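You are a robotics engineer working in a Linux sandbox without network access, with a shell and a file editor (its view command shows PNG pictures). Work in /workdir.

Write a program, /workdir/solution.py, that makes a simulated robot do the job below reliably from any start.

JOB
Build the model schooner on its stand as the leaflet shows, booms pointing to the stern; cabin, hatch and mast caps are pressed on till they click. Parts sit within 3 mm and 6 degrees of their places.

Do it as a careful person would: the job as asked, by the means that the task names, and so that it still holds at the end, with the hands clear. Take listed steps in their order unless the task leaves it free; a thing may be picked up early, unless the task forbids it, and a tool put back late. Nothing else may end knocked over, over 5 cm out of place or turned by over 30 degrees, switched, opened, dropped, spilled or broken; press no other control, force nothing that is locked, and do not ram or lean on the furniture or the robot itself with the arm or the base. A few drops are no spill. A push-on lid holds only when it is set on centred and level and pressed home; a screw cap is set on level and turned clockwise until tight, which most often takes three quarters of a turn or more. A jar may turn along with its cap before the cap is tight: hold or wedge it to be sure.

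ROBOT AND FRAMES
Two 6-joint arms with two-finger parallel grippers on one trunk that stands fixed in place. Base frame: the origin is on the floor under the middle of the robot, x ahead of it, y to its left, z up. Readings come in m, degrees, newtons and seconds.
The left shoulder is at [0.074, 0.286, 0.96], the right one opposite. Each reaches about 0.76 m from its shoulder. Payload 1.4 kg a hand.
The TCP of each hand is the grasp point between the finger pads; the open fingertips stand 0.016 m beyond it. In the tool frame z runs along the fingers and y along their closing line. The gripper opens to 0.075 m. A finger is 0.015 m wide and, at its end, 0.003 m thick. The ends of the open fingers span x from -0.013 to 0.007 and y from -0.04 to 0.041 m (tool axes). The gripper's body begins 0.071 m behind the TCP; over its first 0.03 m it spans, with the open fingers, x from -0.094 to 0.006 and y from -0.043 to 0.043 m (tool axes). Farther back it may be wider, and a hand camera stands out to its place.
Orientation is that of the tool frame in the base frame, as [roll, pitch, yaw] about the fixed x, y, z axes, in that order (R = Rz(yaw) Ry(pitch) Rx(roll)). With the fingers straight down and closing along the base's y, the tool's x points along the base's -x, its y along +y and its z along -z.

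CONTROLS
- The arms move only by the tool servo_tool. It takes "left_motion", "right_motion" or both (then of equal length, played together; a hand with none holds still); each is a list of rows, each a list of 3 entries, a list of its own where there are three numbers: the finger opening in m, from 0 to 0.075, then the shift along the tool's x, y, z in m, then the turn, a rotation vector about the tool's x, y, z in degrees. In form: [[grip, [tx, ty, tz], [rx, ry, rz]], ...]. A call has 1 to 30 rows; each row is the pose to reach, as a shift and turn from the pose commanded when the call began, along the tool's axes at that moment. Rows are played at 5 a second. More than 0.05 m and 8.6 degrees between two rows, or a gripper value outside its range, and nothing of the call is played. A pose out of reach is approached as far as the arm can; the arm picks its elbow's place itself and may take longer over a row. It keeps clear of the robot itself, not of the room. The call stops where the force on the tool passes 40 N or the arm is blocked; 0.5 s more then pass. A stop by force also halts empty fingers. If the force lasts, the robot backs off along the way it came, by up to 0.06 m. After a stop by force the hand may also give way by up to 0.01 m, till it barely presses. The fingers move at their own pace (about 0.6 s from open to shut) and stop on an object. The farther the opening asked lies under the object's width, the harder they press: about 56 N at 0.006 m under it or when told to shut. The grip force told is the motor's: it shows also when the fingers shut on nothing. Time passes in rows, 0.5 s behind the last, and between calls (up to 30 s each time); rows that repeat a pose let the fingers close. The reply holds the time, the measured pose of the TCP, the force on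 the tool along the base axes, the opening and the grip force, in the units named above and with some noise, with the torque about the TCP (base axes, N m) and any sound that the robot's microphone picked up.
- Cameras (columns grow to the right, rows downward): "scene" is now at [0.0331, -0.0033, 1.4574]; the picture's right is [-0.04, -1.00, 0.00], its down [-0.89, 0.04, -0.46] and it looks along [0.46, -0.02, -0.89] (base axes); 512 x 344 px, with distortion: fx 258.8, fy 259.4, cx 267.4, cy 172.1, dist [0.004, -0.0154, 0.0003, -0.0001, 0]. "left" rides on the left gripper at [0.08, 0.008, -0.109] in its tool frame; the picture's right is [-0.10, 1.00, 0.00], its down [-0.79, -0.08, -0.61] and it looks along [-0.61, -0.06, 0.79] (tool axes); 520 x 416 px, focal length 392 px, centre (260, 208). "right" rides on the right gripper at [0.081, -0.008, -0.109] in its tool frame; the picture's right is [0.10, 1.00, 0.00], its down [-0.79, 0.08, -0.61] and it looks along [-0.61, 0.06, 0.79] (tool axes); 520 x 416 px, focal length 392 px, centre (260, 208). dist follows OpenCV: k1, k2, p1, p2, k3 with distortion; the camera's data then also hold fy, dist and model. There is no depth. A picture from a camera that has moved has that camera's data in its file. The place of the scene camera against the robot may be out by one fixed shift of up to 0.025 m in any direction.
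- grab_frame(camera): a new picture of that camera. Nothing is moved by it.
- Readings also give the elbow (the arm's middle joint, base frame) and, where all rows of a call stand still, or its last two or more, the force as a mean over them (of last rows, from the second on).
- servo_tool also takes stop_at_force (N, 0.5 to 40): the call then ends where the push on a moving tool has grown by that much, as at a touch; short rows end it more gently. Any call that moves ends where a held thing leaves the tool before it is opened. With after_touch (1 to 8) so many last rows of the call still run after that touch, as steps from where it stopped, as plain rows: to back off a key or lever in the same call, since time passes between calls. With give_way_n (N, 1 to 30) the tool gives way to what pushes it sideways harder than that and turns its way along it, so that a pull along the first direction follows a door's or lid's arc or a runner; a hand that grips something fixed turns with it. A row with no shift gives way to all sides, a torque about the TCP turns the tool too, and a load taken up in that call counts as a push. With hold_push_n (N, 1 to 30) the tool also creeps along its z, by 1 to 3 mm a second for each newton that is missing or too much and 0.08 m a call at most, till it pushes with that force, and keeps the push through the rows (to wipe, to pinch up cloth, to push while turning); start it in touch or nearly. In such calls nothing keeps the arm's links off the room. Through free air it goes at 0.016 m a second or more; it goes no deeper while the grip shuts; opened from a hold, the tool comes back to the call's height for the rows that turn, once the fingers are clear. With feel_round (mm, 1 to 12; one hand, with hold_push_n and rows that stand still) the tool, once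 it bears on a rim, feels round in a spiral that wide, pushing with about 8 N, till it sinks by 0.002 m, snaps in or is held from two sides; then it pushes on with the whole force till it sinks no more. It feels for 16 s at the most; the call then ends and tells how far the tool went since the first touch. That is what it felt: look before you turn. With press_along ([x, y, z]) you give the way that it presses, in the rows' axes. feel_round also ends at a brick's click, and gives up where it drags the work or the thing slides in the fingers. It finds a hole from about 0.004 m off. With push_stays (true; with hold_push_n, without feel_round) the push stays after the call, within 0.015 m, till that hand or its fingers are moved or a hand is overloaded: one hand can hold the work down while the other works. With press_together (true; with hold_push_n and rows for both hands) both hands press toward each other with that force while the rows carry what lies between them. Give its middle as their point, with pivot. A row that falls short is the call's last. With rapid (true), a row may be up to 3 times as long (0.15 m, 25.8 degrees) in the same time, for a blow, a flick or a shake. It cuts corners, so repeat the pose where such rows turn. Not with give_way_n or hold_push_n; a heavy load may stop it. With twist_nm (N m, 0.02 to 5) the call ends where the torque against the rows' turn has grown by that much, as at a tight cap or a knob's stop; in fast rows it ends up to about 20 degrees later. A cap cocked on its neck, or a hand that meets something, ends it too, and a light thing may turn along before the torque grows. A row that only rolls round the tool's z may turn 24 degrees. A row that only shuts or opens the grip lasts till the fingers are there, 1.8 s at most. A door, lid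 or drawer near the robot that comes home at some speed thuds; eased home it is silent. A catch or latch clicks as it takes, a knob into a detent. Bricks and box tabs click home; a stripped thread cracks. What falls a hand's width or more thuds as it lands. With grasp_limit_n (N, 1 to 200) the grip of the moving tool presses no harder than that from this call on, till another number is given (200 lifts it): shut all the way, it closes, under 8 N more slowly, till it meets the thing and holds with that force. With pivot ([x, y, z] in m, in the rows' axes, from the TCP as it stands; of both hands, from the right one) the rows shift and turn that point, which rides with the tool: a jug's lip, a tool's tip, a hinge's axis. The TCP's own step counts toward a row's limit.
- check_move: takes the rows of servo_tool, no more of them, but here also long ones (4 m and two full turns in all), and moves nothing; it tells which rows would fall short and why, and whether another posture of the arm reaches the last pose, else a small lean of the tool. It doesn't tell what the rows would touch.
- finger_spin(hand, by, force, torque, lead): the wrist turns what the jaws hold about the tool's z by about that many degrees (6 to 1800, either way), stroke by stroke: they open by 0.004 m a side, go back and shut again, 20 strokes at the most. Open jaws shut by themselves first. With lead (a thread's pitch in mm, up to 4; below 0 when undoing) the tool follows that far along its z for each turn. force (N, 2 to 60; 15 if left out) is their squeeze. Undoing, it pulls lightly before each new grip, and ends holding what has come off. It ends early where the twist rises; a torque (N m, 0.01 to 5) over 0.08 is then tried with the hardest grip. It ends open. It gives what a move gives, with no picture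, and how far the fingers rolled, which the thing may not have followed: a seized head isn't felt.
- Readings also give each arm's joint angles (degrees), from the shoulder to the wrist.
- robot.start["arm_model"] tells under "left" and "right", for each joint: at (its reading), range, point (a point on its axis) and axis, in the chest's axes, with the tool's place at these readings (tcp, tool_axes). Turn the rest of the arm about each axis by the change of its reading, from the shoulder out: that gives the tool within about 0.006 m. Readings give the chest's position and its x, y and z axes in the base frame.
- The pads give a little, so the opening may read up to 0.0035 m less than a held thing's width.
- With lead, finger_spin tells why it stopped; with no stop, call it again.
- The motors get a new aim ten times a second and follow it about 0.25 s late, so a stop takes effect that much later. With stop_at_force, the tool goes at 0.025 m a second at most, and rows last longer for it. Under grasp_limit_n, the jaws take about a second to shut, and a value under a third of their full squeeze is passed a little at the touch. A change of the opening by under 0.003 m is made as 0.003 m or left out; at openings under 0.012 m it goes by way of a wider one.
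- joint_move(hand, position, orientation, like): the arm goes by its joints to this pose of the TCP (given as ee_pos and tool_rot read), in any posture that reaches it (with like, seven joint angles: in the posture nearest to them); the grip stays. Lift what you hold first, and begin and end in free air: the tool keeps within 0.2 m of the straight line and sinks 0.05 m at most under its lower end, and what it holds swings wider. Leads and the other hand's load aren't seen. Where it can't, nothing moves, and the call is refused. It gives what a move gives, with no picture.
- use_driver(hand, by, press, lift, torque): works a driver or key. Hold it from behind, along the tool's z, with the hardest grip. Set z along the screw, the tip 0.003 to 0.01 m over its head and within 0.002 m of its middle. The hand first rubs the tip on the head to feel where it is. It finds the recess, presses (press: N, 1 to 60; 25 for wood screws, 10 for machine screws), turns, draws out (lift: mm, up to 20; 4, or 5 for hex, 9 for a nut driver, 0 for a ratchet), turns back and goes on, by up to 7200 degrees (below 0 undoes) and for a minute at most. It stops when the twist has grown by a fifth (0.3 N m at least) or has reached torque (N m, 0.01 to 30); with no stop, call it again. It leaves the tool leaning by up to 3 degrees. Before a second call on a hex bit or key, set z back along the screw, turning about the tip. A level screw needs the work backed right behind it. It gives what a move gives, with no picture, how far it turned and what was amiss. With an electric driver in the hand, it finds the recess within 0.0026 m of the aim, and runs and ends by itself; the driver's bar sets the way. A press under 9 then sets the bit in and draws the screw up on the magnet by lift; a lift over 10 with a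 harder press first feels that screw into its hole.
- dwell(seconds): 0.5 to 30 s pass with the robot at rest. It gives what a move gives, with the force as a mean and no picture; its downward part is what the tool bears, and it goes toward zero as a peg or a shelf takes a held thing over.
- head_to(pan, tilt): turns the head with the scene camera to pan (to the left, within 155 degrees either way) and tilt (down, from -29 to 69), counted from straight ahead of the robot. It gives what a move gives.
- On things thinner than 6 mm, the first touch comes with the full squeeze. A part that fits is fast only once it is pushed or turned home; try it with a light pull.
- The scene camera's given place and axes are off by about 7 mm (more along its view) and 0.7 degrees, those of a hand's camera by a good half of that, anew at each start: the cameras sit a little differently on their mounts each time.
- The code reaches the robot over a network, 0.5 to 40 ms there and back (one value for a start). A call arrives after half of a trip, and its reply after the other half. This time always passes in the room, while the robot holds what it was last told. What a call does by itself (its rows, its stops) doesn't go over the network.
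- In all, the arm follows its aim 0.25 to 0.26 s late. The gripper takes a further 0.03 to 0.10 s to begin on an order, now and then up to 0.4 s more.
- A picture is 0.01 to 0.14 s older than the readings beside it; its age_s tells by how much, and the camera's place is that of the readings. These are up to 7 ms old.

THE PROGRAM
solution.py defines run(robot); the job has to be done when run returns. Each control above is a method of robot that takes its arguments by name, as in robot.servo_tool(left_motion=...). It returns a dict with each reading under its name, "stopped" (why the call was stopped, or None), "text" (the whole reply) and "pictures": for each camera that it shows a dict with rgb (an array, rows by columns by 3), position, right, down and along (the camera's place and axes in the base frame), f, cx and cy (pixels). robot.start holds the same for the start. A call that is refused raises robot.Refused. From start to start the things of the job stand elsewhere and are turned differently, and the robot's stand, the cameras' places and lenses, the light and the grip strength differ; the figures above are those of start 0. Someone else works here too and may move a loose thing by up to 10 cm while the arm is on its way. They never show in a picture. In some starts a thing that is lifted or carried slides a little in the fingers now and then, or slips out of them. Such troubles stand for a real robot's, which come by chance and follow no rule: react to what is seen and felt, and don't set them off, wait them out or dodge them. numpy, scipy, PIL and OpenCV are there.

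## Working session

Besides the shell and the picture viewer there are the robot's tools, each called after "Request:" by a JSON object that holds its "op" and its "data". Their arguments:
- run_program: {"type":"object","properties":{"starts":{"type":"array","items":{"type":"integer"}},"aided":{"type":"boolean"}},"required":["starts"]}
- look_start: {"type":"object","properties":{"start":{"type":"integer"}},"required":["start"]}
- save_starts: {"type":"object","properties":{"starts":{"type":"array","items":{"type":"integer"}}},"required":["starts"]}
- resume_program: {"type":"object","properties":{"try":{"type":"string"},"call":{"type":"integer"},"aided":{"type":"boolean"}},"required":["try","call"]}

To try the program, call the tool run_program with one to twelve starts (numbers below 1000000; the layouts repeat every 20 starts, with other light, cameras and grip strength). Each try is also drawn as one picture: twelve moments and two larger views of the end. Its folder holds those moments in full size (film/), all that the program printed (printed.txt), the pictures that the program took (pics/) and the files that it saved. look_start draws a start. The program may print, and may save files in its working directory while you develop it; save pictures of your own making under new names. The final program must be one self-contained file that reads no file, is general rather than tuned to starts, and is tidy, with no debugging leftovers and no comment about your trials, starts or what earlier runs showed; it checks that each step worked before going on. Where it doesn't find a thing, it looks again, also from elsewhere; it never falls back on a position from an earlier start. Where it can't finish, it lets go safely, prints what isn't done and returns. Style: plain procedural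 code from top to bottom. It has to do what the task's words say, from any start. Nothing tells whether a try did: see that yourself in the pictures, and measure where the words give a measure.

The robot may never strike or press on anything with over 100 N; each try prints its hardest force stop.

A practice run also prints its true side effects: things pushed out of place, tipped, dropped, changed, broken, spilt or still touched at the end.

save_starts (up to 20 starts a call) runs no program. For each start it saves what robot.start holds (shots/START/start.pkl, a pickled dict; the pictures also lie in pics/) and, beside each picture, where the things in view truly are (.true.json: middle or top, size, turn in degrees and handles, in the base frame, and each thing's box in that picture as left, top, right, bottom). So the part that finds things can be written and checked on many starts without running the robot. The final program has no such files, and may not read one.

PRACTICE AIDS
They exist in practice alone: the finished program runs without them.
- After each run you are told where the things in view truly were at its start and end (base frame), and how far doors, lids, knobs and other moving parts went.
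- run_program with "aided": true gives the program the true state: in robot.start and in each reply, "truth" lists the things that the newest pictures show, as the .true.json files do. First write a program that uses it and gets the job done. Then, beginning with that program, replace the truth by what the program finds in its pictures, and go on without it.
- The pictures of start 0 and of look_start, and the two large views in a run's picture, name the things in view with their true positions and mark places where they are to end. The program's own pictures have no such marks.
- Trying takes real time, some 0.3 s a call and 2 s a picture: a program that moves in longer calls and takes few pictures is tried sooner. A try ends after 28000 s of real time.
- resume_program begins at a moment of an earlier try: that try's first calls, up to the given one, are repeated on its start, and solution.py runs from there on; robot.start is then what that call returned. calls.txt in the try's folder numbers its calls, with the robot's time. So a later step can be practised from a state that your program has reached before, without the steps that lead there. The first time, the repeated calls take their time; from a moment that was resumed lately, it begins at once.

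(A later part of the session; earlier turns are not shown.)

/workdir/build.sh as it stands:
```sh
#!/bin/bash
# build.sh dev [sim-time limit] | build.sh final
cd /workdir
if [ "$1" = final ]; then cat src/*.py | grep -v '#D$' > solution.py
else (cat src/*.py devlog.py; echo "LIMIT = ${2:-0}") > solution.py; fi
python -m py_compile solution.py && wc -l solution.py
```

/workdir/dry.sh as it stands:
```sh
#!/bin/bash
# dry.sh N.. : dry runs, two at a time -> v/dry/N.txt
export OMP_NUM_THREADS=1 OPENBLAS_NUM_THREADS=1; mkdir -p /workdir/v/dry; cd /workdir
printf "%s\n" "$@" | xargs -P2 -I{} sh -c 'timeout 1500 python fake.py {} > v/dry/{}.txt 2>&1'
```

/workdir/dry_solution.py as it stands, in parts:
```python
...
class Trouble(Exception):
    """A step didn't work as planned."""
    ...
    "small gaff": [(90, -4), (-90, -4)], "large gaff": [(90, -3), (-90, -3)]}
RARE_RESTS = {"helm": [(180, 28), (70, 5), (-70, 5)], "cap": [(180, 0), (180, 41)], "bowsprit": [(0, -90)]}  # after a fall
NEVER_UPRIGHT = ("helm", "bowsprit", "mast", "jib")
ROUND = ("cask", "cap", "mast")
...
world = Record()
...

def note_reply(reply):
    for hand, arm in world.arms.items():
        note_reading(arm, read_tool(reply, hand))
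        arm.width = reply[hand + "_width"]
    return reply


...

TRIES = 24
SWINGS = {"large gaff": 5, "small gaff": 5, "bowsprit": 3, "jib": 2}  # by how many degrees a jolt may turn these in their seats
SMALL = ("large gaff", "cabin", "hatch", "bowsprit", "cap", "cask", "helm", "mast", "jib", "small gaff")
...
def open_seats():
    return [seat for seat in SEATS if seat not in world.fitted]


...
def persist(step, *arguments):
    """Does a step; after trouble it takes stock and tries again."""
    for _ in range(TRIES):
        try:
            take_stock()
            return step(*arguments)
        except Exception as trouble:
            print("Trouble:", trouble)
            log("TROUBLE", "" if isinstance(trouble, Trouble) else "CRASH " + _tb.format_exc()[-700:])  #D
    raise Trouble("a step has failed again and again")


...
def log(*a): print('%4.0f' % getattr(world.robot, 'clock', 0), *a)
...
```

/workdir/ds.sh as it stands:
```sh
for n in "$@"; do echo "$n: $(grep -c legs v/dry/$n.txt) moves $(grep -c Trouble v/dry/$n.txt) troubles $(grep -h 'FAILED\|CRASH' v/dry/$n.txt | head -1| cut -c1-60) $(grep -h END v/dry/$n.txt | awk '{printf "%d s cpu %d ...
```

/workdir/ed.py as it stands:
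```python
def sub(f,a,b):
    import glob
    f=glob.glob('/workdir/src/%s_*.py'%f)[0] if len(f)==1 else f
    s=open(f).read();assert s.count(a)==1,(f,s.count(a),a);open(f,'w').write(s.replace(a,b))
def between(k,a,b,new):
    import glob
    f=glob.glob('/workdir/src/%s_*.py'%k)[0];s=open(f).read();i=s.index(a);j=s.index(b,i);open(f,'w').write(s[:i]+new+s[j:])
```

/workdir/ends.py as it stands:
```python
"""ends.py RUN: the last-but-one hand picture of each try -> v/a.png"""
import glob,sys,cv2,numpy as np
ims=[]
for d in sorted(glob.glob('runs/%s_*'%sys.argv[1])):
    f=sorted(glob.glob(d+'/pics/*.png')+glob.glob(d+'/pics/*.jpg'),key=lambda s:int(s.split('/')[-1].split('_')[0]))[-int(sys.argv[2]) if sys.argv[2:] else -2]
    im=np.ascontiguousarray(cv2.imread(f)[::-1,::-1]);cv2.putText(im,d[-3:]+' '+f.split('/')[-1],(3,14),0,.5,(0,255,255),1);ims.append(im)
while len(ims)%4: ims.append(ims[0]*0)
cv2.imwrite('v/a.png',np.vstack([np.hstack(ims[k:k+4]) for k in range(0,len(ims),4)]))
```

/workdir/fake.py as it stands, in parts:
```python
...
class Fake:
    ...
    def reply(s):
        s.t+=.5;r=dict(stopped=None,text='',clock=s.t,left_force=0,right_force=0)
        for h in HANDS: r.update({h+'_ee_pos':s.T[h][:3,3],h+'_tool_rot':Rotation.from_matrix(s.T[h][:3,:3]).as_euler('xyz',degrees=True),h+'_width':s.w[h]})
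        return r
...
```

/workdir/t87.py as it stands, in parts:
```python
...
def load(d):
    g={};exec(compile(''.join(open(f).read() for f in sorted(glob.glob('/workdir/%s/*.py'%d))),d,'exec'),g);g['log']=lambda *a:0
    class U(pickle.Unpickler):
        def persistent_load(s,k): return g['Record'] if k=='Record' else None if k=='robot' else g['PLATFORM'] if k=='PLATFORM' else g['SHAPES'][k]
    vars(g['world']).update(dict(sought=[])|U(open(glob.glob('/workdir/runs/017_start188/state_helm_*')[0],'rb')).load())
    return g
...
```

View /workdir/v/a.png

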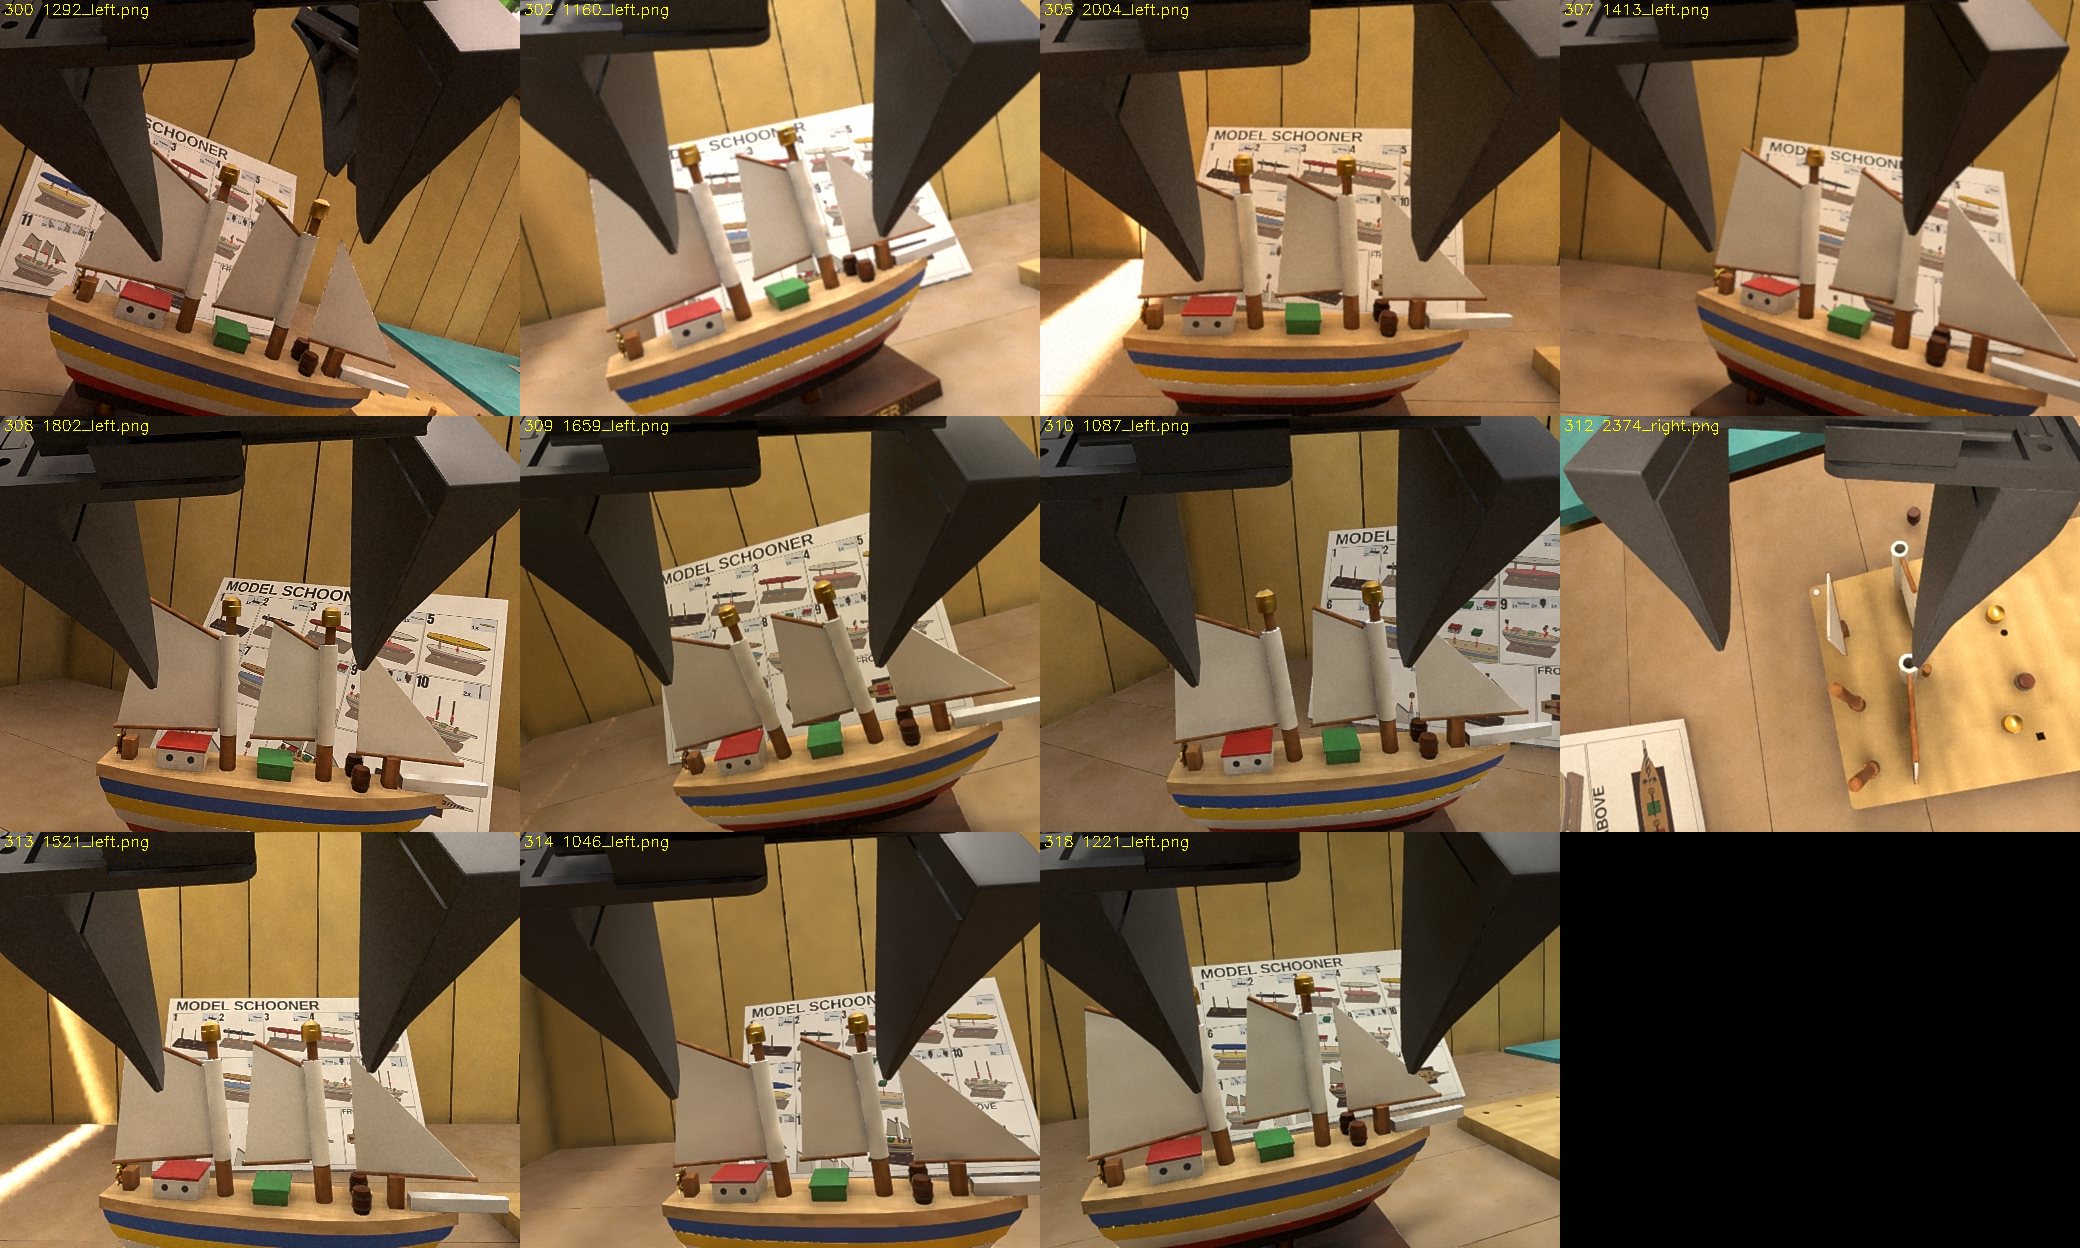

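```bash
cd /workdir && export OMP_NUM_THREADS=1 OPENBLAS_NUM_THREADS=1; python - <<'E'
from ed import *
sub('j','TRIES = 24\n','TRIES, TIME_LIMIT = 24, 6600  # for each step; seconds for the whole job\n')
sub('j','''    for _ in range(TRIES):
        try:
''','''    for _ in range(TRIES):
        if world.clock > TIME_LIMIT and open_seats() and step is not empty_hands:
            raise Trouble("the job takes too long")
        try:
''')
sub('e','''def note_reply(reply):
''','''def note_reply(reply):
    world.clock = reply["clock"]
''')
between('b','RARE_RESTS = ','NEVER_UPRIGHT','''RARE_RESTS = {  # the same after a fall, or leaning against a pin
    "helm": [(180, 28), (70, 5), (-70, 5)], "cap": [(180, 0), (180, 41)], "bowsprit": [(0, -90)],
    "cabin": [(0, 24), (24, 0)], "hatch": [(0, 30), (30, 0)]}
''')
E
python lint.py; python - <<'E'
import pickle
L=pickle.load(open('runs/026_start312/log.pkl','rb'));print({(e['call'],'clock' in e['reply']) for e in L});print('clock' in pickle.load(open('shots/0/start.pkl','rb')))
E
./build.sh dev 0; cp solution.py dry_solution.py; FAST=1 ./dry.sh 0 11 >/dev/null 2>&1; ./ds.sh 0 11 | cut -c1-250; ./build.sh final; python - <<'E'
import symtable,builtins
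src=open('solution.py').read();g={};exec(compile(src,'s','exec'),g)
def walk(t):
    for s in t.get_symbols():
        if s.is_global() and s.is_referenced() and s.get_name() not in g and not hasattr(builtins,s.get_name()): print('undefined',t.get_name(),s.get_name())
    for c in t.get_children(): walk(c)
for c in symtable.symtable(src,'s','exec').get_children(): walk(c)
print('ok')
E
rm -rf src_v12; cp -r src src_v12; cp solution.py final_v12.py
```

```text
unused top []
dups []
unused local plan_route {'cost'}
longest 140
{('grab_frame', False), ('head_to', True), ('joint_move', True), ('servo_tool', True), ('start', True)}
True
3247 solution.py
0: 29 moves 2 troubles  1063 s cpu 69 fitted 19
11: 24 moves 1 troubles  858 s cpu 50 fitted 19
3118 solution.py
ok
```

Request:
{"op": "run_program", "data": {"starts": [321,323,324,326,331,332,335,336,337,339]}}

```text
start 321: the program ran to its end; ended at 2341 s after 1249 calls; force stops 0; side effects: none; picture: runs/027_start321/film.png
truly, at the start (base frame, m): model stand middle [0.546, -0.09, 0.794], turned 80.0 degrees; black keel middle [0.296, -0.14, 0.746], turned 74.0 degrees; red hull plank middle [0.409, -0.214, 0.746], turned -96.0 degrees; white hull plank middle [0.66, 0.26, 0.746], turned -107.0 degrees; yellow hull plank middle [0.536, 0.208, 0.746], turned -86.0 degrees; blue hull plank middle [0.406, 0.2, 0.746], turned -93.0 degrees; model deck middle [0.301, 0.192, 0.745], turned -90.0 degrees; model helm middle [0.332, -0.299, 0.747], turned 44.0 degrees; model cask middle [0.285, -0.314, 0.747], turned 133.0 degrees; model cask middle [0.614, -0.35, 0.753], turned 40.0 degrees; model bowsprit middle [0.44, -0.599, 0.746], turned -114.0 degrees; jib sail middle [0.55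, -0.496, 0.815], turned -92.0 degrees; model mast middle [0.555, -0.361, 0.817], turned -92.0 degrees; large gaff sail middle [0.464, -0.384, 0.817], turned -116.0 degrees; small gaff sail middle [0.486, -0.491, 0.813], turned -92.0 degrees; model cabin middle [0.289, -0.166, 0.761], turned -150.0 degrees
truly, at the end (base frame, m): model stand middle [0.492, -0.049, 0.794], turned -79.0 degrees; black keel middle [0.491, -0.045, 0.774], turned -79.0 degrees; red hull plank middle [0.492, -0.048, 0.786], turned -79.0 degrees; white hull plank middle [0.492, -0.051, 0.798], turned -79.0 degrees; yellow hull plank middle [0.493, -0.053, 0.81], turned -78.0 degrees; blue hull plank middle [0.493, -0.055, 0.822], turned -79.0 degrees; model deck middle [0.493, -0.055, 0.833], turned -79.0 degrees; model helm middle [0.471, 0.059, 0.844], turned -79.0 degrees; model cask middle [0.494, -0.122, 0.842], turned -171.0 degrees; model cask middle [0.518, -0.117, 0.842], turned 140.0 degrees; model bowsprit middle [0.519, -0.186, 0.838], turned -78.0 degrees; jib sail middle [0.512, -0.155, 0.889], turned -82.0 degrees; model mast middle [0.486, -0.018, 0.891], turned -96.0 degrees; model mast middle [0.501, -0.091, 0.891], turned -113.0 degrees; large gaff sail middle [0.478, 0.024, 0.917], turned -79.0 degrees; small gaff sail middle [0.495, -0.064, 0.913], turned -78.0 degrees
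Trouble: there is no way to move the white plank
Trouble: there is no way to move the white plank
Trouble: there is no way to move the white plank
Trouble: out of the right arm's reach
The schooner is built.

start 323: the program ran to its end; ended at 2262 s after 1239 calls; force stops 0; side effects: none; picture: runs/027_start323/film.png
truly, at the start (base frame, m): model stand middle [0.536, 0.023, 0.794], turned 14.0 degrees; black keel middle [0.266, 0.216, 0.746], turned -77.0 degrees; red hull plank middle [0.369, 0.127, 0.746], turned -87.0 degrees; white hull plank middle [0.6, 0.337, 0.746], turned -80.0 degrees; yellow hull plank middle [0.448, 0.473, 0.746], turned -97.0 degrees; blue hull plank middle [0.323, 0.431, 0.746], turned -77.0 degrees; model deck middle [0.208, 0.456, 0.745], turned -84.0 degrees; model helm middle [0.426, -0.074, 0.747], turned 69.0 degrees; model cask middle [0.428, 0.136, 0.753], turned -75.0 degrees; model cask middle [0.662, -0.238, 0.753], turned -117.0 degrees; model bowsprit middle [0.329, 0.082, 0.745], turned 71.0 degrees; jib sail middle [0.567, -0.24, 0.815], turned -83.0 degrees; model mast middle [0.551, -0.105, 0.817], turned -83.0 degrees; model mast middle [0.557, -0.16, 0.817], turned -83.0 degrees; large gaff sail middle [0.519, -0.142, 0.817], turned -76.0 degrees; small gaff sail middle [0.502, -0.244, 0.813], turned -83.0 degrees
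truly, at the end (base frame, m): model stand middle [0.486, 0.112, 0.794], turned -118.0 degrees; white hull plank middle [0.485, 0.111, 0.798], turned -118.0 degrees; yellow hull plank middle [0.485, 0.109, 0.81], turned -117.0 degrees; blue hull plank middle [0.484, 0.107, 0.822], turned -118.0 degrees; model deck middle [0.484, 0.107, 0.833], turned -118.0 degrees; model helm middle [0.538, 0.21, 0.844], turned -119.0 degrees; model cask middle [0.464, 0.043, 0.842], turned 167.0 degrees; model cask middle [0.443, 0.055, 0.842], turned -169.0 degrees; model bowsprit middle [0.422, -0.012, 0.838], turned -115.0 degrees; jib sail middle [0.436, 0.018, 0.889], turned -120.0 degrees; model mast middle [0.503, 0.142, 0.892], turned -64.0 degrees; model mast middle [0.466, 0.076, 0.892], turned -13.0 degrees; large gaff sail middle [0.524, 0.181, 0.917], turned -118.0 degrees; small gaff sail middle [0.478, 0.101, 0.913], turned -116.0 degrees; model cabin middle [0.517, 0.171, 0.848], turned 62.0 degrees; cargo hatch middle [0.483, 0.107, 0.845], turned 62.0 degrees
Trouble: the left arm didn't get where it was sent
Trouble: the left arm didn't get where it was sent
Trouble: the left arm didn't get where it was sent
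Trouble: the left arm didn't get where it was sent
Trouble: the left arm didn't get where it was sent
Trouble: the left arm didn't get where it was sent
Trouble: the left arm didn't get where it was sent
Trouble: the left arm didn't get where it was sent
Trouble: the left arm didn't get where it was sent
Trouble: the left arm didn't get where it was sent
Trouble: the left arm didn't get where it was sent
Trouble: the left arm didn't get where it was sent
Trouble: the left arm didn't get where it was sent
Trouble: the left arm didn't get where it was sent
Trouble: the left arm didn't get where it was sent
Trouble: the left arm didn't get where it was sent
Trouble: the left arm didn't get where it was sent
Trouble: the left arm didn't get where it was sent
Trouble: the left arm didn't get where it was sent
Trouble: the left arm didn't get where it was sent
Trouble: the left arm didn't get where it was sent
Trouble: there is no way to move the white plank
Trouble: the stand isn't where it was
Trouble: the large gaff doesn't sit as it should
The schooner is built.

start 324: the program ran to its end; ended at 2300 s after 1214 calls; force stops 0; side effects: none; picture: runs/027_start324/film.png
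truly, at the start (base frame, m): model stand middle [0.605, -0.064, 0.794], turned 25.0 degrees; black keel middle [0.325, -0.075, 0.746], turned -89.0 degrees; red hull plank middle [0.387, -0.054, 0.746], turned -85.0 degrees; white hull plank middle [0.632, 0.312, 0.746], turned 108.0 degrees; yellow hull plank middle [0.523, 0.256, 0.746], turned -89.0 degrees; blue hull plank middle [0.444, 0.246, 0.746], turned -88.0 degrees; model deck middle [0.358, 0.236, 0.745], turned -93.0 degrees; model helm middle [0.717, -0.364, 0.747], turned 52.0 degrees; model cask middle [0.554, -0.24, 0.753], turned -37.0 degrees; model bowsprit middle [0.395, -0.254, 0.746], turned -2.0 degrees; model mast middle [0.611, -0.29, 0.817], turned -89.0 degrees; model mast middle [0.612, -0.345, 0.817], turned -89.0 degrees; large gaff sail middle [0.53, -0.318, 0.817], turned -84.0 degrees; small gaff sail middle [0.548, -0.423, 0.813], turned -89.0 degrees; model cabin middle [0.482, -0.264, 0.773], turned -91.0 degrees; cargo hatch middle [0.483, -0.462, 0.77], turned 170.0 degrees
truly, at the end (base frame, m): model stand middle [0.479, -0.027, 0.794], turned -81.0 degrees; black keel middle [0.478, -0.022, 0.774], turned -81.0 degrees; white hull plank middle [0.479, -0.028, 0.798], turned -81.0 degrees; yellow hull plank middle [0.48, -0.03, 0.81], turned -81.0 degrees; blue hull plank middle [0.48, -0.032, 0.822], turned -81.0 degrees; model deck middle [0.48, -0.032, 0.833], turned -81.0 degrees; model helm middle [0.462, 0.083, 0.844], turned -81.0 degrees; model cask middle [0.479, -0.099, 0.842], turned -111.0 degrees; model bowsprit middle [0.502, -0.164, 0.838], turned -79.0 degrees; jib sail middle [0.497, -0.133, 0.889], turned -81.0 degrees; model mast middle [0.487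, -0.067, 0.892], turned -126.0 degrees; model mast middle [0.476, 0.008, 0.892], turned -66.0 degrees; large gaff sail middle [0.471, 0.051, 0.916], turned -84.0 degrees; small gaff sail middle [0.483, -0.039, 0.913], turned -81.0 degrees; model cabin middle [0.469, 0.038, 0.848], turned -81.0 degrees; cargo hatch middle [0.48, -0.033, 0.845], turned -82.0 degrees
Trouble: there is no way to move the white plank
Trouble: there is no way to move the helm
Trouble: there is no way to move the helm
Trouble: there is no way to move the helm
Trouble: there is no way to move the helm
Trouble: the fore cap doesn't sit as it should
The schooner is built.

start 326: the program ran to its end; ended at 2411 s after 1280 calls; force stops 0; side effects: none; picture: runs/027_start326/film.png
truly, at the start (base frame, m): model stand middle [0.575, -0.094, 0.794], turned 49.0 degrees; black keel middle [0.355, -0.18, 0.746], turned 2.0 degrees; red hull plank middle [0.415, 0.054, 0.746], turned -112.0 degrees; white hull plank middle [0.673, 0.235, 0.746], turned 81.0 degrees; yellow hull plank middle [0.537, 0.334, 0.746], turned -87.0 degrees; blue hull plank middle [0.442, 0.361, 0.746], turned -98.0 degrees; model deck middle [0.348, 0.387, 0.745], turned -92.0 degrees; model helm middle [0.429, 0.033, 0.759], turned 120.0 degrees; model cask middle [0.444, -0.097, 0.753], turned 55.0 degrees; model bowsprit middle [0.359, -0.463, 0.746], turned 132.0 degrees; jib sail middle [0.527, -0.392, 0.815], turned -96.0 degrees; model mast middle [0.541, -0.257, 0.817], turned -96.0 degrees; model mast middle [0.535, -0.312, 0.817], turned -96.0 degrees; large gaff sail middle [0.474, -0.278, 0.817], turned -96.0 degrees; small gaff sail middle [0.463, -0.382, 0.813], turned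 -96.0 degrees; model cabin middle [0.428, -0.196, 0.768], turned -128.0 degrees
truly, at the end (base frame, m): model stand middle [0.526, 0.001, 0.794], turned -99.0 degrees; black keel middle [0.526, 0.006, 0.774], turned -99.0 degrees; red hull plank middle [0.526, 0.002, 0.786], turned -99.0 degrees; white hull plank middle [0.526, -0.001, 0.798], turned -98.0 degrees; yellow hull plank middle [0.525, -0.003, 0.81], turned -98.0 degrees; blue hull plank middle [0.525, -0.004, 0.822], turned -98.0 degrees; model deck middle [0.525, -0.005, 0.833], turned -98.0 degrees; model helm middle [0.542, 0.111, 0.844], turned -97.0 degrees; model cask middle [0.504, -0.068, 0.842], turned -50.0 degrees; model cask middle [0.528, -0.072, 0.842], turned 71.0 degrees; model bowsprit middle [0.507, -0.137, 0.838], turned -97.0 degrees; jib sail middle [0.511, -0.105, 0.889], turned -98.0 degrees; model mast middle [0.531, 0.035, 0.892], turned -53.0 degrees; model mast middle [0.521, -0.04, 0.892], turned -82.0 degrees; large gaff sail middle [0.539, 0.078, 0.916], turned -100.0 degrees; small gaff sail middle [0.526, -0.012, 0.913], turned -98.0 degrees
Trouble: out of the left arm's reach
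Trouble: there is no way to move the white plank
Trouble: there is no way to move the white plank
Trouble: the large gaff isn't where it was
The schooner is built.

start 331: the program ran to its end; ended at 2370 s after 1276 calls; force stops 0; side effects: none; picture: runs/027_start331/film.png
truly, at the start (base frame, m): model stand middle [0.529, 0.294, 0.794], turned -163.0 degrees; black keel middle [0.268, 0.153, 0.746], turned 92.0 degrees; red hull plank middle [0.361, 0.165, 0.746], turned -92.0 degrees; white hull plank middle [0.682, 0.55, 0.746], turned 1.0 degrees; yellow hull plank middle [0.427, 0.546, 0.746], turned -85.0 degrees; blue hull plank middle [0.349, 0.485, 0.746], turned -84.0 degrees; model deck middle [0.238, 0.535, 0.745], turned -89.0 degrees; model helm middle [0.277, 0.258, 0.747], turned -34.0 degrees; model cask middle [0.655, -0.016, 0.753], turned -90.0 degrees; model cask middle [0.481, 0.115, 0.753], turned -145.0 degrees; model bowsprit middle [0.592, -0.022, 0.746], turned 117.0 degrees; jib sail middle [0.564, -0.155, 0.815], turned -85.0 degrees; model mast middle [0.551, -0.021, 0.817], turned -85.0 degrees; model mast middle [0.556, -0.075, 0.817], turned -85.0 degrees; large gaff sail middle [0.514, -0.05, 0.817], turned -88.0 degrees; small gaff sail middle [0.499, -0.158, 0.813], turned -85.0 degrees
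truly, at the end (base frame, m): model stand middle [0.442, 0.222, 0.794], turned -91.0 degrees; black keel middle [0.442, 0.227, 0.774], turned -91.0 degrees; white hull plank middle [0.442, 0.22, 0.798], turned -91.0 degrees; yellow hull plank middle [0.442, 0.218, 0.81], turned -91.0 degrees; blue hull plank middle [0.441, 0.216, 0.822], turned -91.0 degrees; model deck middle [0.442, 0.216, 0.833], turned -91.0 degrees; model helm middle [0.443, 0.333, 0.844], turned -91.0 degrees; model cask middle [0.43, 0.151, 0.842], turned -78.0 degrees; model bowsprit middle [0.441, 0.083, 0.838], turned -90.0 degrees; jib sail middle [0.441, 0.115, 0.889], turned -89.0 degrees; model mast middle [0.442, 0.257, 0.892], turned -38.0 degrees; model mast middle [0.442, 0.181, 0.892], turned -76.0 degrees; large gaff sail middle [0.444, 0.301, 0.916], turned -93.0 degrees; small gaff sail middle [0.442, 0.21, 0.913], turned -91.0 degrees; model cabin middle [0.443, 0.288, 0.848], turned -92.0 degrees; cargo hatch middle [0.441, 0.216, 0.845], turned -91.0 degrees
Trouble: the fingers missed the helm
Trouble: there is no way to move the bowsprit
Trouble: no room for the fingers at the cask
Trouble: the small gaff doesn't sit as it should
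Trouble: out of the left arm's reach
The schooner is built.

start 332: the program ran to its end; ended at 4438 s after 2205 calls; force stops 0; side effects: ms wheel on the floor; picture: runs/027_start332/film.png
truly, at the start (base frame, m): model stand middle [0.574, 0.119, 0.794], turned -47.0 degrees; black keel middle [0.291, 0.109, 0.746], turned -87.0 degrees; red hull plank middle [0.369, -0.006, 0.746], turned -87.0 degrees; white hull plank middle [0.733, 0.371, 0.746], turned -97.0 degrees; yellow hull plank middle [0.499, 0.414, 0.746], turned 88.0 degrees; blue hull plank middle [0.413, 0.316, 0.746], turned -89.0 degrees; model deck middle [0.321, 0.426, 0.745], turned 87.0 degrees; model helm middle [0.49, -0.131, 0.747], turned -42.0 degrees; model cask middle [0.484, -0.489, 0.753], turned 70.0 degrees; model cask middle [0.377, -0.087, 0.765], turned 30.0 degrees; model bowsprit middle [0.461, -0.048, 0.746], turned 139.0 degrees; jib sail middle [0.579, -0.393, 0.815], turned -89.0 degrees; model mast middle [0.578, -0.257, 0.817], turned -89.0 degrees; model mast middle [0.579, -0.312, 0.817], turned -89.0 degrees; large gaff sail middle [0.537, -0.286, 0.817], turned -100.0 degrees; small gaff sail middle [0.515, -0.39, 0.813], turned -89.0 degrees
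truly, at the end (base frame, m): model stand middle [0.465, 0.091, 0.794], turned -102.0 degrees; white hull plank middle [0.465, 0.089, 0.798], turned -102.0 degrees; yellow hull plank middle [0.464, 0.087, 0.81], turned -102.0 degrees; blue hull plank middle [0.464, 0.086, 0.822], turned -102.0 degrees; model deck middle [0.464, 0.085, 0.833], turned -102.0 degrees; model cask middle [0.484, -0.489, 0.753], turned 70.0 degrees; model cask middle [0.438, -0.304, 0.768], turned 41.0 degrees; model bowsprit middle [0.569, -0.078, 0.746], turned -127.0 degrees; jib sail middle [0.579, -0.393, 0.815], turned -89.0 degrees; model mast middle [0.578, -0.257, 0.817], turned -89.0 degrees; model mast middle [0.579, -0.312, 0.817], turned -89.0 degrees; large gaff sail middle [0.537, -0.286, 0.817], turned -100.0 degrees; small gaff sail middle [0.515, -0.39, 0.813], turned -89.0 degrees; model cabin middle [0.479, 0.155, 0.848], turned -102.0 degrees; cargo hatch middle [0.464, 0.085, 0.845], turned 76.0 degrees; mast cap middle [0.458, -0.272, 0.771], turned -175.0 degrees
Trouble: there is no way to move the white plank
Trouble: there is no way to move the white plank
Trouble: there is no way to move the white plank
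Trouble: the right arm was stopped: stopped in row 6 (right hand): the held thing left the tool; the commanded pose is now the measured one
Trouble: the left arm was stopped: stopped in row 11 (left hand): the held thing left the tool; the commanded pose is now the measured one
Trouble: the helm can't be found
Trouble: the helm can't be found
Trouble: the helm can't be found
Trouble: the helm can't be found
Trouble: the helm can't be found
Trouble: the helm can't be found
Trouble: the helm can't be found
Trouble: the helm can't be found
Trouble: the helm can't be found
Trouble: the helm can't be found
Trouble: the helm can't be found
Trouble: the helm can't be found
Trouble: the helm can't be found
Trouble: the helm can't be found
Trouble: the helm can't be found
Trouble: the helm can't be found
Trouble: the helm can't be found
Trouble: the helm can't be found
Trouble: the helm can't be found
Trouble: the helm can't be found
Trouble: the helm can't be found
Trouble: the helm can't be found
Trouble: the helm can't be found
Giving up: a step has failed again and again
Not done: helm, bowsprit, port cask, starboard cask, main mast, foremast, large gaff, small gaff, jib, main cap, fore cap

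start 335: the program ran to its end; ended at 2028 s after 1094 calls; force stops 0; side effects: none; picture: runs/027_start335/film.png
truly, at the start (base frame, m): model stand middle [0.569, 0.091, 0.794], turned -50.0 degrees; black keel middle [0.267, 0.123, 0.746], turned -79.0 degrees; red hull plank middle [0.385, 0.04, 0.746], turned -101.0 degrees; white hull plank middle [0.634, 0.382, 0.746], turned -94.0 degrees; yellow hull plank middle [0.513, 0.359, 0.746], turned -84.0 degrees; blue hull plank middle [0.378, 0.395, 0.746], turned -90.0 degrees; model deck middle [0.29, 0.41, 0.745], turned -93.0 degrees; model helm middle [0.38, 0.025, 0.759], turned 90.0 degrees; model cask middle [0.54, -0.075, 0.753], turned 65.0 degrees; model cask middle [0.242, -0.3, 0.753], turned 176.0 degrees; model bowsprit middle [0.632, -0.136, 0.746], turned 60.0 degrees; jib sail middle [0.538, -0.315, 0.815], turned -91.0 degrees; model mast middle [0.54, -0.179, 0.817], turned -91.0 degrees; model mast middle [0.539, -0.234, 0.817], turned -91.0 degrees; large gaff sail middle [0.501, -0.203, 0.817], turned -95.0 degrees; small gaff sail middle [0.473, -0.311, 0.813], turned -91.0 degrees
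truly, at the end (base frame, m): model stand middle [0.487, 0.091, 0.794], turned -94.0 degrees; black keel middle [0.488, 0.096, 0.774], turned -93.0 degrees; red hull plank middle [0.488, 0.092, 0.786], turned -93.0 degrees; white hull plank middle [0.487, 0.09, 0.798], turned -93.0 degrees; yellow hull plank middle [0.488, 0.088, 0.81], turned -93.0 degrees; blue hull plank middle [0.487, 0.086, 0.822], turned -93.0 degrees; model deck middle [0.487, 0.086, 0.833], turned -93.0 degrees; model helm middle [0.494, 0.202, 0.845], turned -93.0 degrees; model cask middle [0.496, 0.019, 0.842], turned 91.0 degrees; model cask middle [0.472, 0.021, 0.842], turned -79.0 degrees; model bowsprit middle [0.481, -0.048, 0.838], turned -92.0 degrees; jib sail middle [0.482, -0.016, 0.889], turned -93.0 degrees; model mast middle [0.491, 0.125, 0.892], turned -48.0 degrees; model mast middle [0.486, 0.049, 0.891], turned -12.0 degrees; large gaff sail middle [0.494, 0.169, 0.917], turned -94.0 degrees; small gaff sail middle [0.489, 0.077, 0.913], turned -96.0 degrees
Trouble: there is no way to move the white plank
Trouble: the helm doesn't sit as it should
Trouble: out of the right arm's reach
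The schooner is built.

start 336: the program ran to its end; ended at 2422 s after 1307 calls; force stops 0; side effects: none; picture: runs/027_start336/film.png
truly, at the start (base frame, m): model stand middle [0.5, 0.105, 0.794], turned 82.0 degrees; black keel middle [0.321, 0.092, 0.746], turned -91.0 degrees; red hull plank middle [0.392, 0.007, 0.746], turned -83.0 degrees; white hull plank middle [0.619, 0.39, 0.746], turned -132.0 degrees; yellow hull plank middle [0.469, 0.401, 0.746], turned -88.0 degrees; blue hull plank middle [0.394, 0.348, 0.746], turned -89.0 degrees; model deck middle [0.28, 0.385, 0.745], turned -85.0 degrees; model helm middle [0.611, -0.118, 0.747], turned 166.0 degrees; model cask middle [0.386, -0.45, 0.747], turned 65.0 degrees; model cask middle [0.584, -0.044, 0.753], turned -9.0 degrees; model bowsprit middle [0.674, -0.275, 0.746], turned -4.0 degrees; model mast middle [0.555, -0.203, 0.817], turned -89.0 degrees; model mast middle [0.556, -0.258, 0.817], turned -89.0 degrees; large gaff sail middle [0.514, -0.235, 0.817], turned -95.0 degrees; small gaff sail middle [0.492, -0.336, 0.813], turned -89.0 degrees; model cabin middle [0.341, -0.226, 0.773], turned 82.0 degrees
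truly, at the end (base frame, m): model stand middle [0.475, 0.045, 0.794], turned -89.0 degrees; black keel middle [0.475, 0.05, 0.774], turned -89.0 degrees; white hull plank middle [0.475, 0.043, 0.798], turned -88.0 degrees; yellow hull plank middle [0.476, 0.041, 0.81], turned -88.0 degrees; blue hull plank middle [0.476, 0.04, 0.822], turned -88.0 degrees; model deck middle [0.476, 0.039, 0.833], turned -88.0 degrees; model helm middle [0.472, 0.156, 0.844], turned -88.0 degrees; model cask middle [0.466, -0.027, 0.842], turned 92.0 degrees; model cask middle [0.49, -0.026, 0.842], turned -75.0 degrees; model bowsprit middle [0.481, -0.095, 0.838], turned -87.0 degrees; jib sail middle [0.479, -0.062, 0.889], turned -88.0 degrees; model mast middle [0.473, 0.079, 0.892], turned -13.0 degrees; model mast middle [0.478, 0.003, 0.892], turned -78.0 degrees; large gaff sail middle [0.472, 0.123, 0.916], turned -88.0 degrees; small gaff sail middle [0.477, 0.031, 0.913], turned -88.0 degrees; model cabin middle [0.474, 0.111, 0.848], turned 92.0 degrees
Trouble: the helm can't be found
Trouble: the helm can't be found
Trouble: there is no way to move the bowsprit
Trouble: there is no way to move the jib
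Trouble: there is no way to move the bowsprit
Trouble: the bowsprit doesn't go there as it is held
The schooner is built.

start 337: the program ran to its end; ended at 2180 s after 1161 calls; force stops 1, the hardest at 40 N; side effects: none; picture: runs/027_start337/film.png
truly, at the start (base frame, m): model stand middle [0.559, 0.114, 0.794], turned 109.0 degrees; black keel middle [0.308, 0.035, 0.746], turned -84.0 degrees; red hull plank middle [0.424, -0.013, 0.746], turned -87.0 degrees; white hull plank middle [0.687, 0.399, 0.746], turned -70.0 degrees; yellow hull plank middle [0.509, 0.428, 0.746], turned 98.0 degrees; blue hull plank middle [0.408, 0.323, 0.746], turned -88.0 degrees; model deck middle [0.327, 0.345, 0.745], turned -89.0 degrees; model helm middle [0.538, -0.108, 0.747], turned -122.0 degrees; model cask middle [0.345, -0.508, 0.747], turned -1.0 degrees; model cask middle [0.364, -0.124, 0.753], turned -44.0 degrees; model bowsprit middle [0.493, -0.483, 0.746], turned -174.0 degrees; jib sail middle [0.596, -0.38, 0.815], turned -88.0 degrees; model mast middle [0.591, -0.244, 0.817], turned -88.0 degrees; large gaff sail middle [0.506, -0.276, 0.817], turned -89.0 degrees; small gaff sail middle [0.532, -0.379, 0.813], turned -88.0 degrees; model cabin middle [0.296, -0.271, 0.757], turned 96.0 degrees
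truly, at the end (base frame, m): model stand middle [0.434, 0.021, 0.794], turned -87.0 degrees; black keel middle [0.434, 0.027, 0.774], turned -86.0 degrees; red hull plank middle [0.434, 0.022, 0.786], turned -87.0 degrees; white hull plank middle [0.435, 0.02, 0.798], turned -86.0 degrees; yellow hull plank middle [0.435, 0.018, 0.81], turned -86.0 degrees; blue hull plank middle [0.435, 0.016, 0.822], turned -87.0 degrees; model deck middle [0.435, 0.016, 0.833], turned -87.0 degrees; model helm middle [0.428, 0.133, 0.845], turned -87.0 degrees; model cask middle [0.427, -0.05, 0.842], turned -52.0 degrees; model cask middle [0.451, -0.049, 0.842], turned -53.0 degrees; model bowsprit middle [0.443, -0.118, 0.838], turned -87.0 degrees; jib sail middle [0.44, -0.085, 0.889], turned -89.0 degrees; model mast middle [0.432, 0.056, 0.892], turned -71.0 degrees; model mast middle [0.437, -0.019, 0.892], turned -102.0 degrees; large gaff sail middle [0.429, 0.1, 0.916], turned -86.0 degrees; small gaff sail middle [0.436, 0.009, 0.913], turned -87.0 degrees
Trouble: there is no way to move the white plank
Trouble: the cabin isn't where it was
Trouble: the fingers missed the helm
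Trouble: there is no way to move the helm
Trouble: the right arm was stopped: stopped in row 1 (right hand): the force on the tool passed its limit at 40 N (the readings are from after the stop); the commanded pose is now the measured one
The schooner is built.

start 339: the program ran to its end; ended at 2206 s after 1185 calls; force stops 0; side effects: none; picture: runs/027_start339/film.png
truly, at the start (base frame, m): model stand middle [0.502, -0.057, 0.794], turned -38.0 degrees; black keel middle [0.257, -0.05, 0.746], turned -84.0 degrees; red hull plank middle [0.34, -0.051, 0.746], turned 92.0 degrees; white hull plank middle [0.663, 0.341, 0.746], turned 163.0 degrees; yellow hull plank middle [0.474, 0.327, 0.746], turned -93.0 degrees; blue hull plank middle [0.398, 0.343, 0.746], turned -93.0 degrees; model deck middle [0.262, 0.28, 0.745], turned -93.0 degrees; model helm middle [0.443, -0.49, 0.747], turned 115.0 degrees; model cask middle [0.333, -0.126, 0.765], turned -130.0 degrees; model bowsprit middle [0.277, 0.112, 0.746], turned 136.0 degrees; jib sail middle [0.509, -0.392, 0.815], turned -93.0 degrees; model mast middle [0.515, -0.256, 0.817], turned -93.0 degrees; model mast middle [0.512, -0.311, 0.817], turned -93.0 degrees; large gaff sail middle [0.482, -0.287, 0.817], turned -93.0 degrees; small gaff sail middle [0.444, -0.385, 0.813], turned -93.0 degrees; model cabin middle [0.374, -0.229, 0.773], turned 7.0 degrees
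truly, at the end (base frame, m): model stand middle [0.429, 0.012, 0.794], turned -92.0 degrees; black keel middle [0.43, 0.018, 0.774], turned -91.0 degrees; red hull plank middle [0.43, 0.014, 0.786], turned -91.0 degrees; white hull plank middle [0.43, 0.011, 0.798], turned -91.0 degrees; yellow hull plank middle [0.429, 0.009, 0.81], turned -91.0 degrees; blue hull plank middle [0.429, 0.007, 0.822], turned -92.0 degrees; model deck middle [0.429, 0.007, 0.833], turned -92.0 degrees; model helm middle [0.434, 0.123, 0.844], turned -92.0 degrees; model cask middle [0.439, -0.059, 0.842], turned 33.0 degrees; model cask middle [0.415, -0.058, 0.842], turned -27.0 degrees; model bowsprit middle [0.424, -0.127, 0.838], turned -92.0 degrees; jib sail middle [0.425, -0.095, 0.889], turned -92.0 degrees; model mast middle [0.431, 0.048, 0.892], turned -17.0 degrees; model mast middle [0.428, -0.031, 0.891], turned 159.0 degrees; large gaff sail middle [0.431, 0.092, 0.916], turned -90.0 degrees; small gaff sail middle [0.43, -0.003, 0.914], turned -93.0 degrees
Trouble: the large gaff isn't where it was
Trouble: the small gaff doesn't sit as it should
The schooner is built.
```

```bash
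cd /workdir && cmp solution.py final_v12.py && echo same && python ends.py 027 4; ls runs | tail -12; cat runs/027_start332/printed.txt | tail -40
```

```text
same
026_start314
026_start318
027_start321
027_start323
027_start324
027_start326
027_start331
027_start332
027_start335
027_start336
027_start337
027_start339
Trouble: there is no way to move the white plank
Trouble: there is no way to move the white plank
Trouble: there is no way to move the white plank
Trouble: the right arm was stopped: stopped in row 6 (right hand): the held thing left the tool; the commanded pose is now the measured one
Trouble: the left arm was stopped: stopped in row 11 (left hand): the held thing left the tool; the commanded pose is now the measured one
Trouble: the helm can't be found
Trouble: the helm can't be found
Trouble: the helm can't be found
Trouble: the helm can't be found
Trouble: the helm can't be found
Trouble: the helm can't be found
Trouble: the helm can't be found
Trouble: the helm can't be found
Trouble: the helm can't be found
Trouble: the helm can't be found
Trouble: the helm can't be found
Trouble: the helm can't be found
Trouble: the helm can't be found
Trouble: the helm can't be found
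Trouble: the helm can't be found
Trouble: the helm can't be found
Trouble: the helm can't be found
Trouble: the helm can't be found
Trouble: the helm can't be found
Trouble: the helm can't be found
Trouble: the helm can't be found
Trouble: the helm can't be found
Trouble: the helm can't be found
Giving up: a step has failed again and again
Not done: helm, bowsprit, port cask, starboard cask, main mast, foremast, large gaff, small gaff, jib, main cap, fore cap
```

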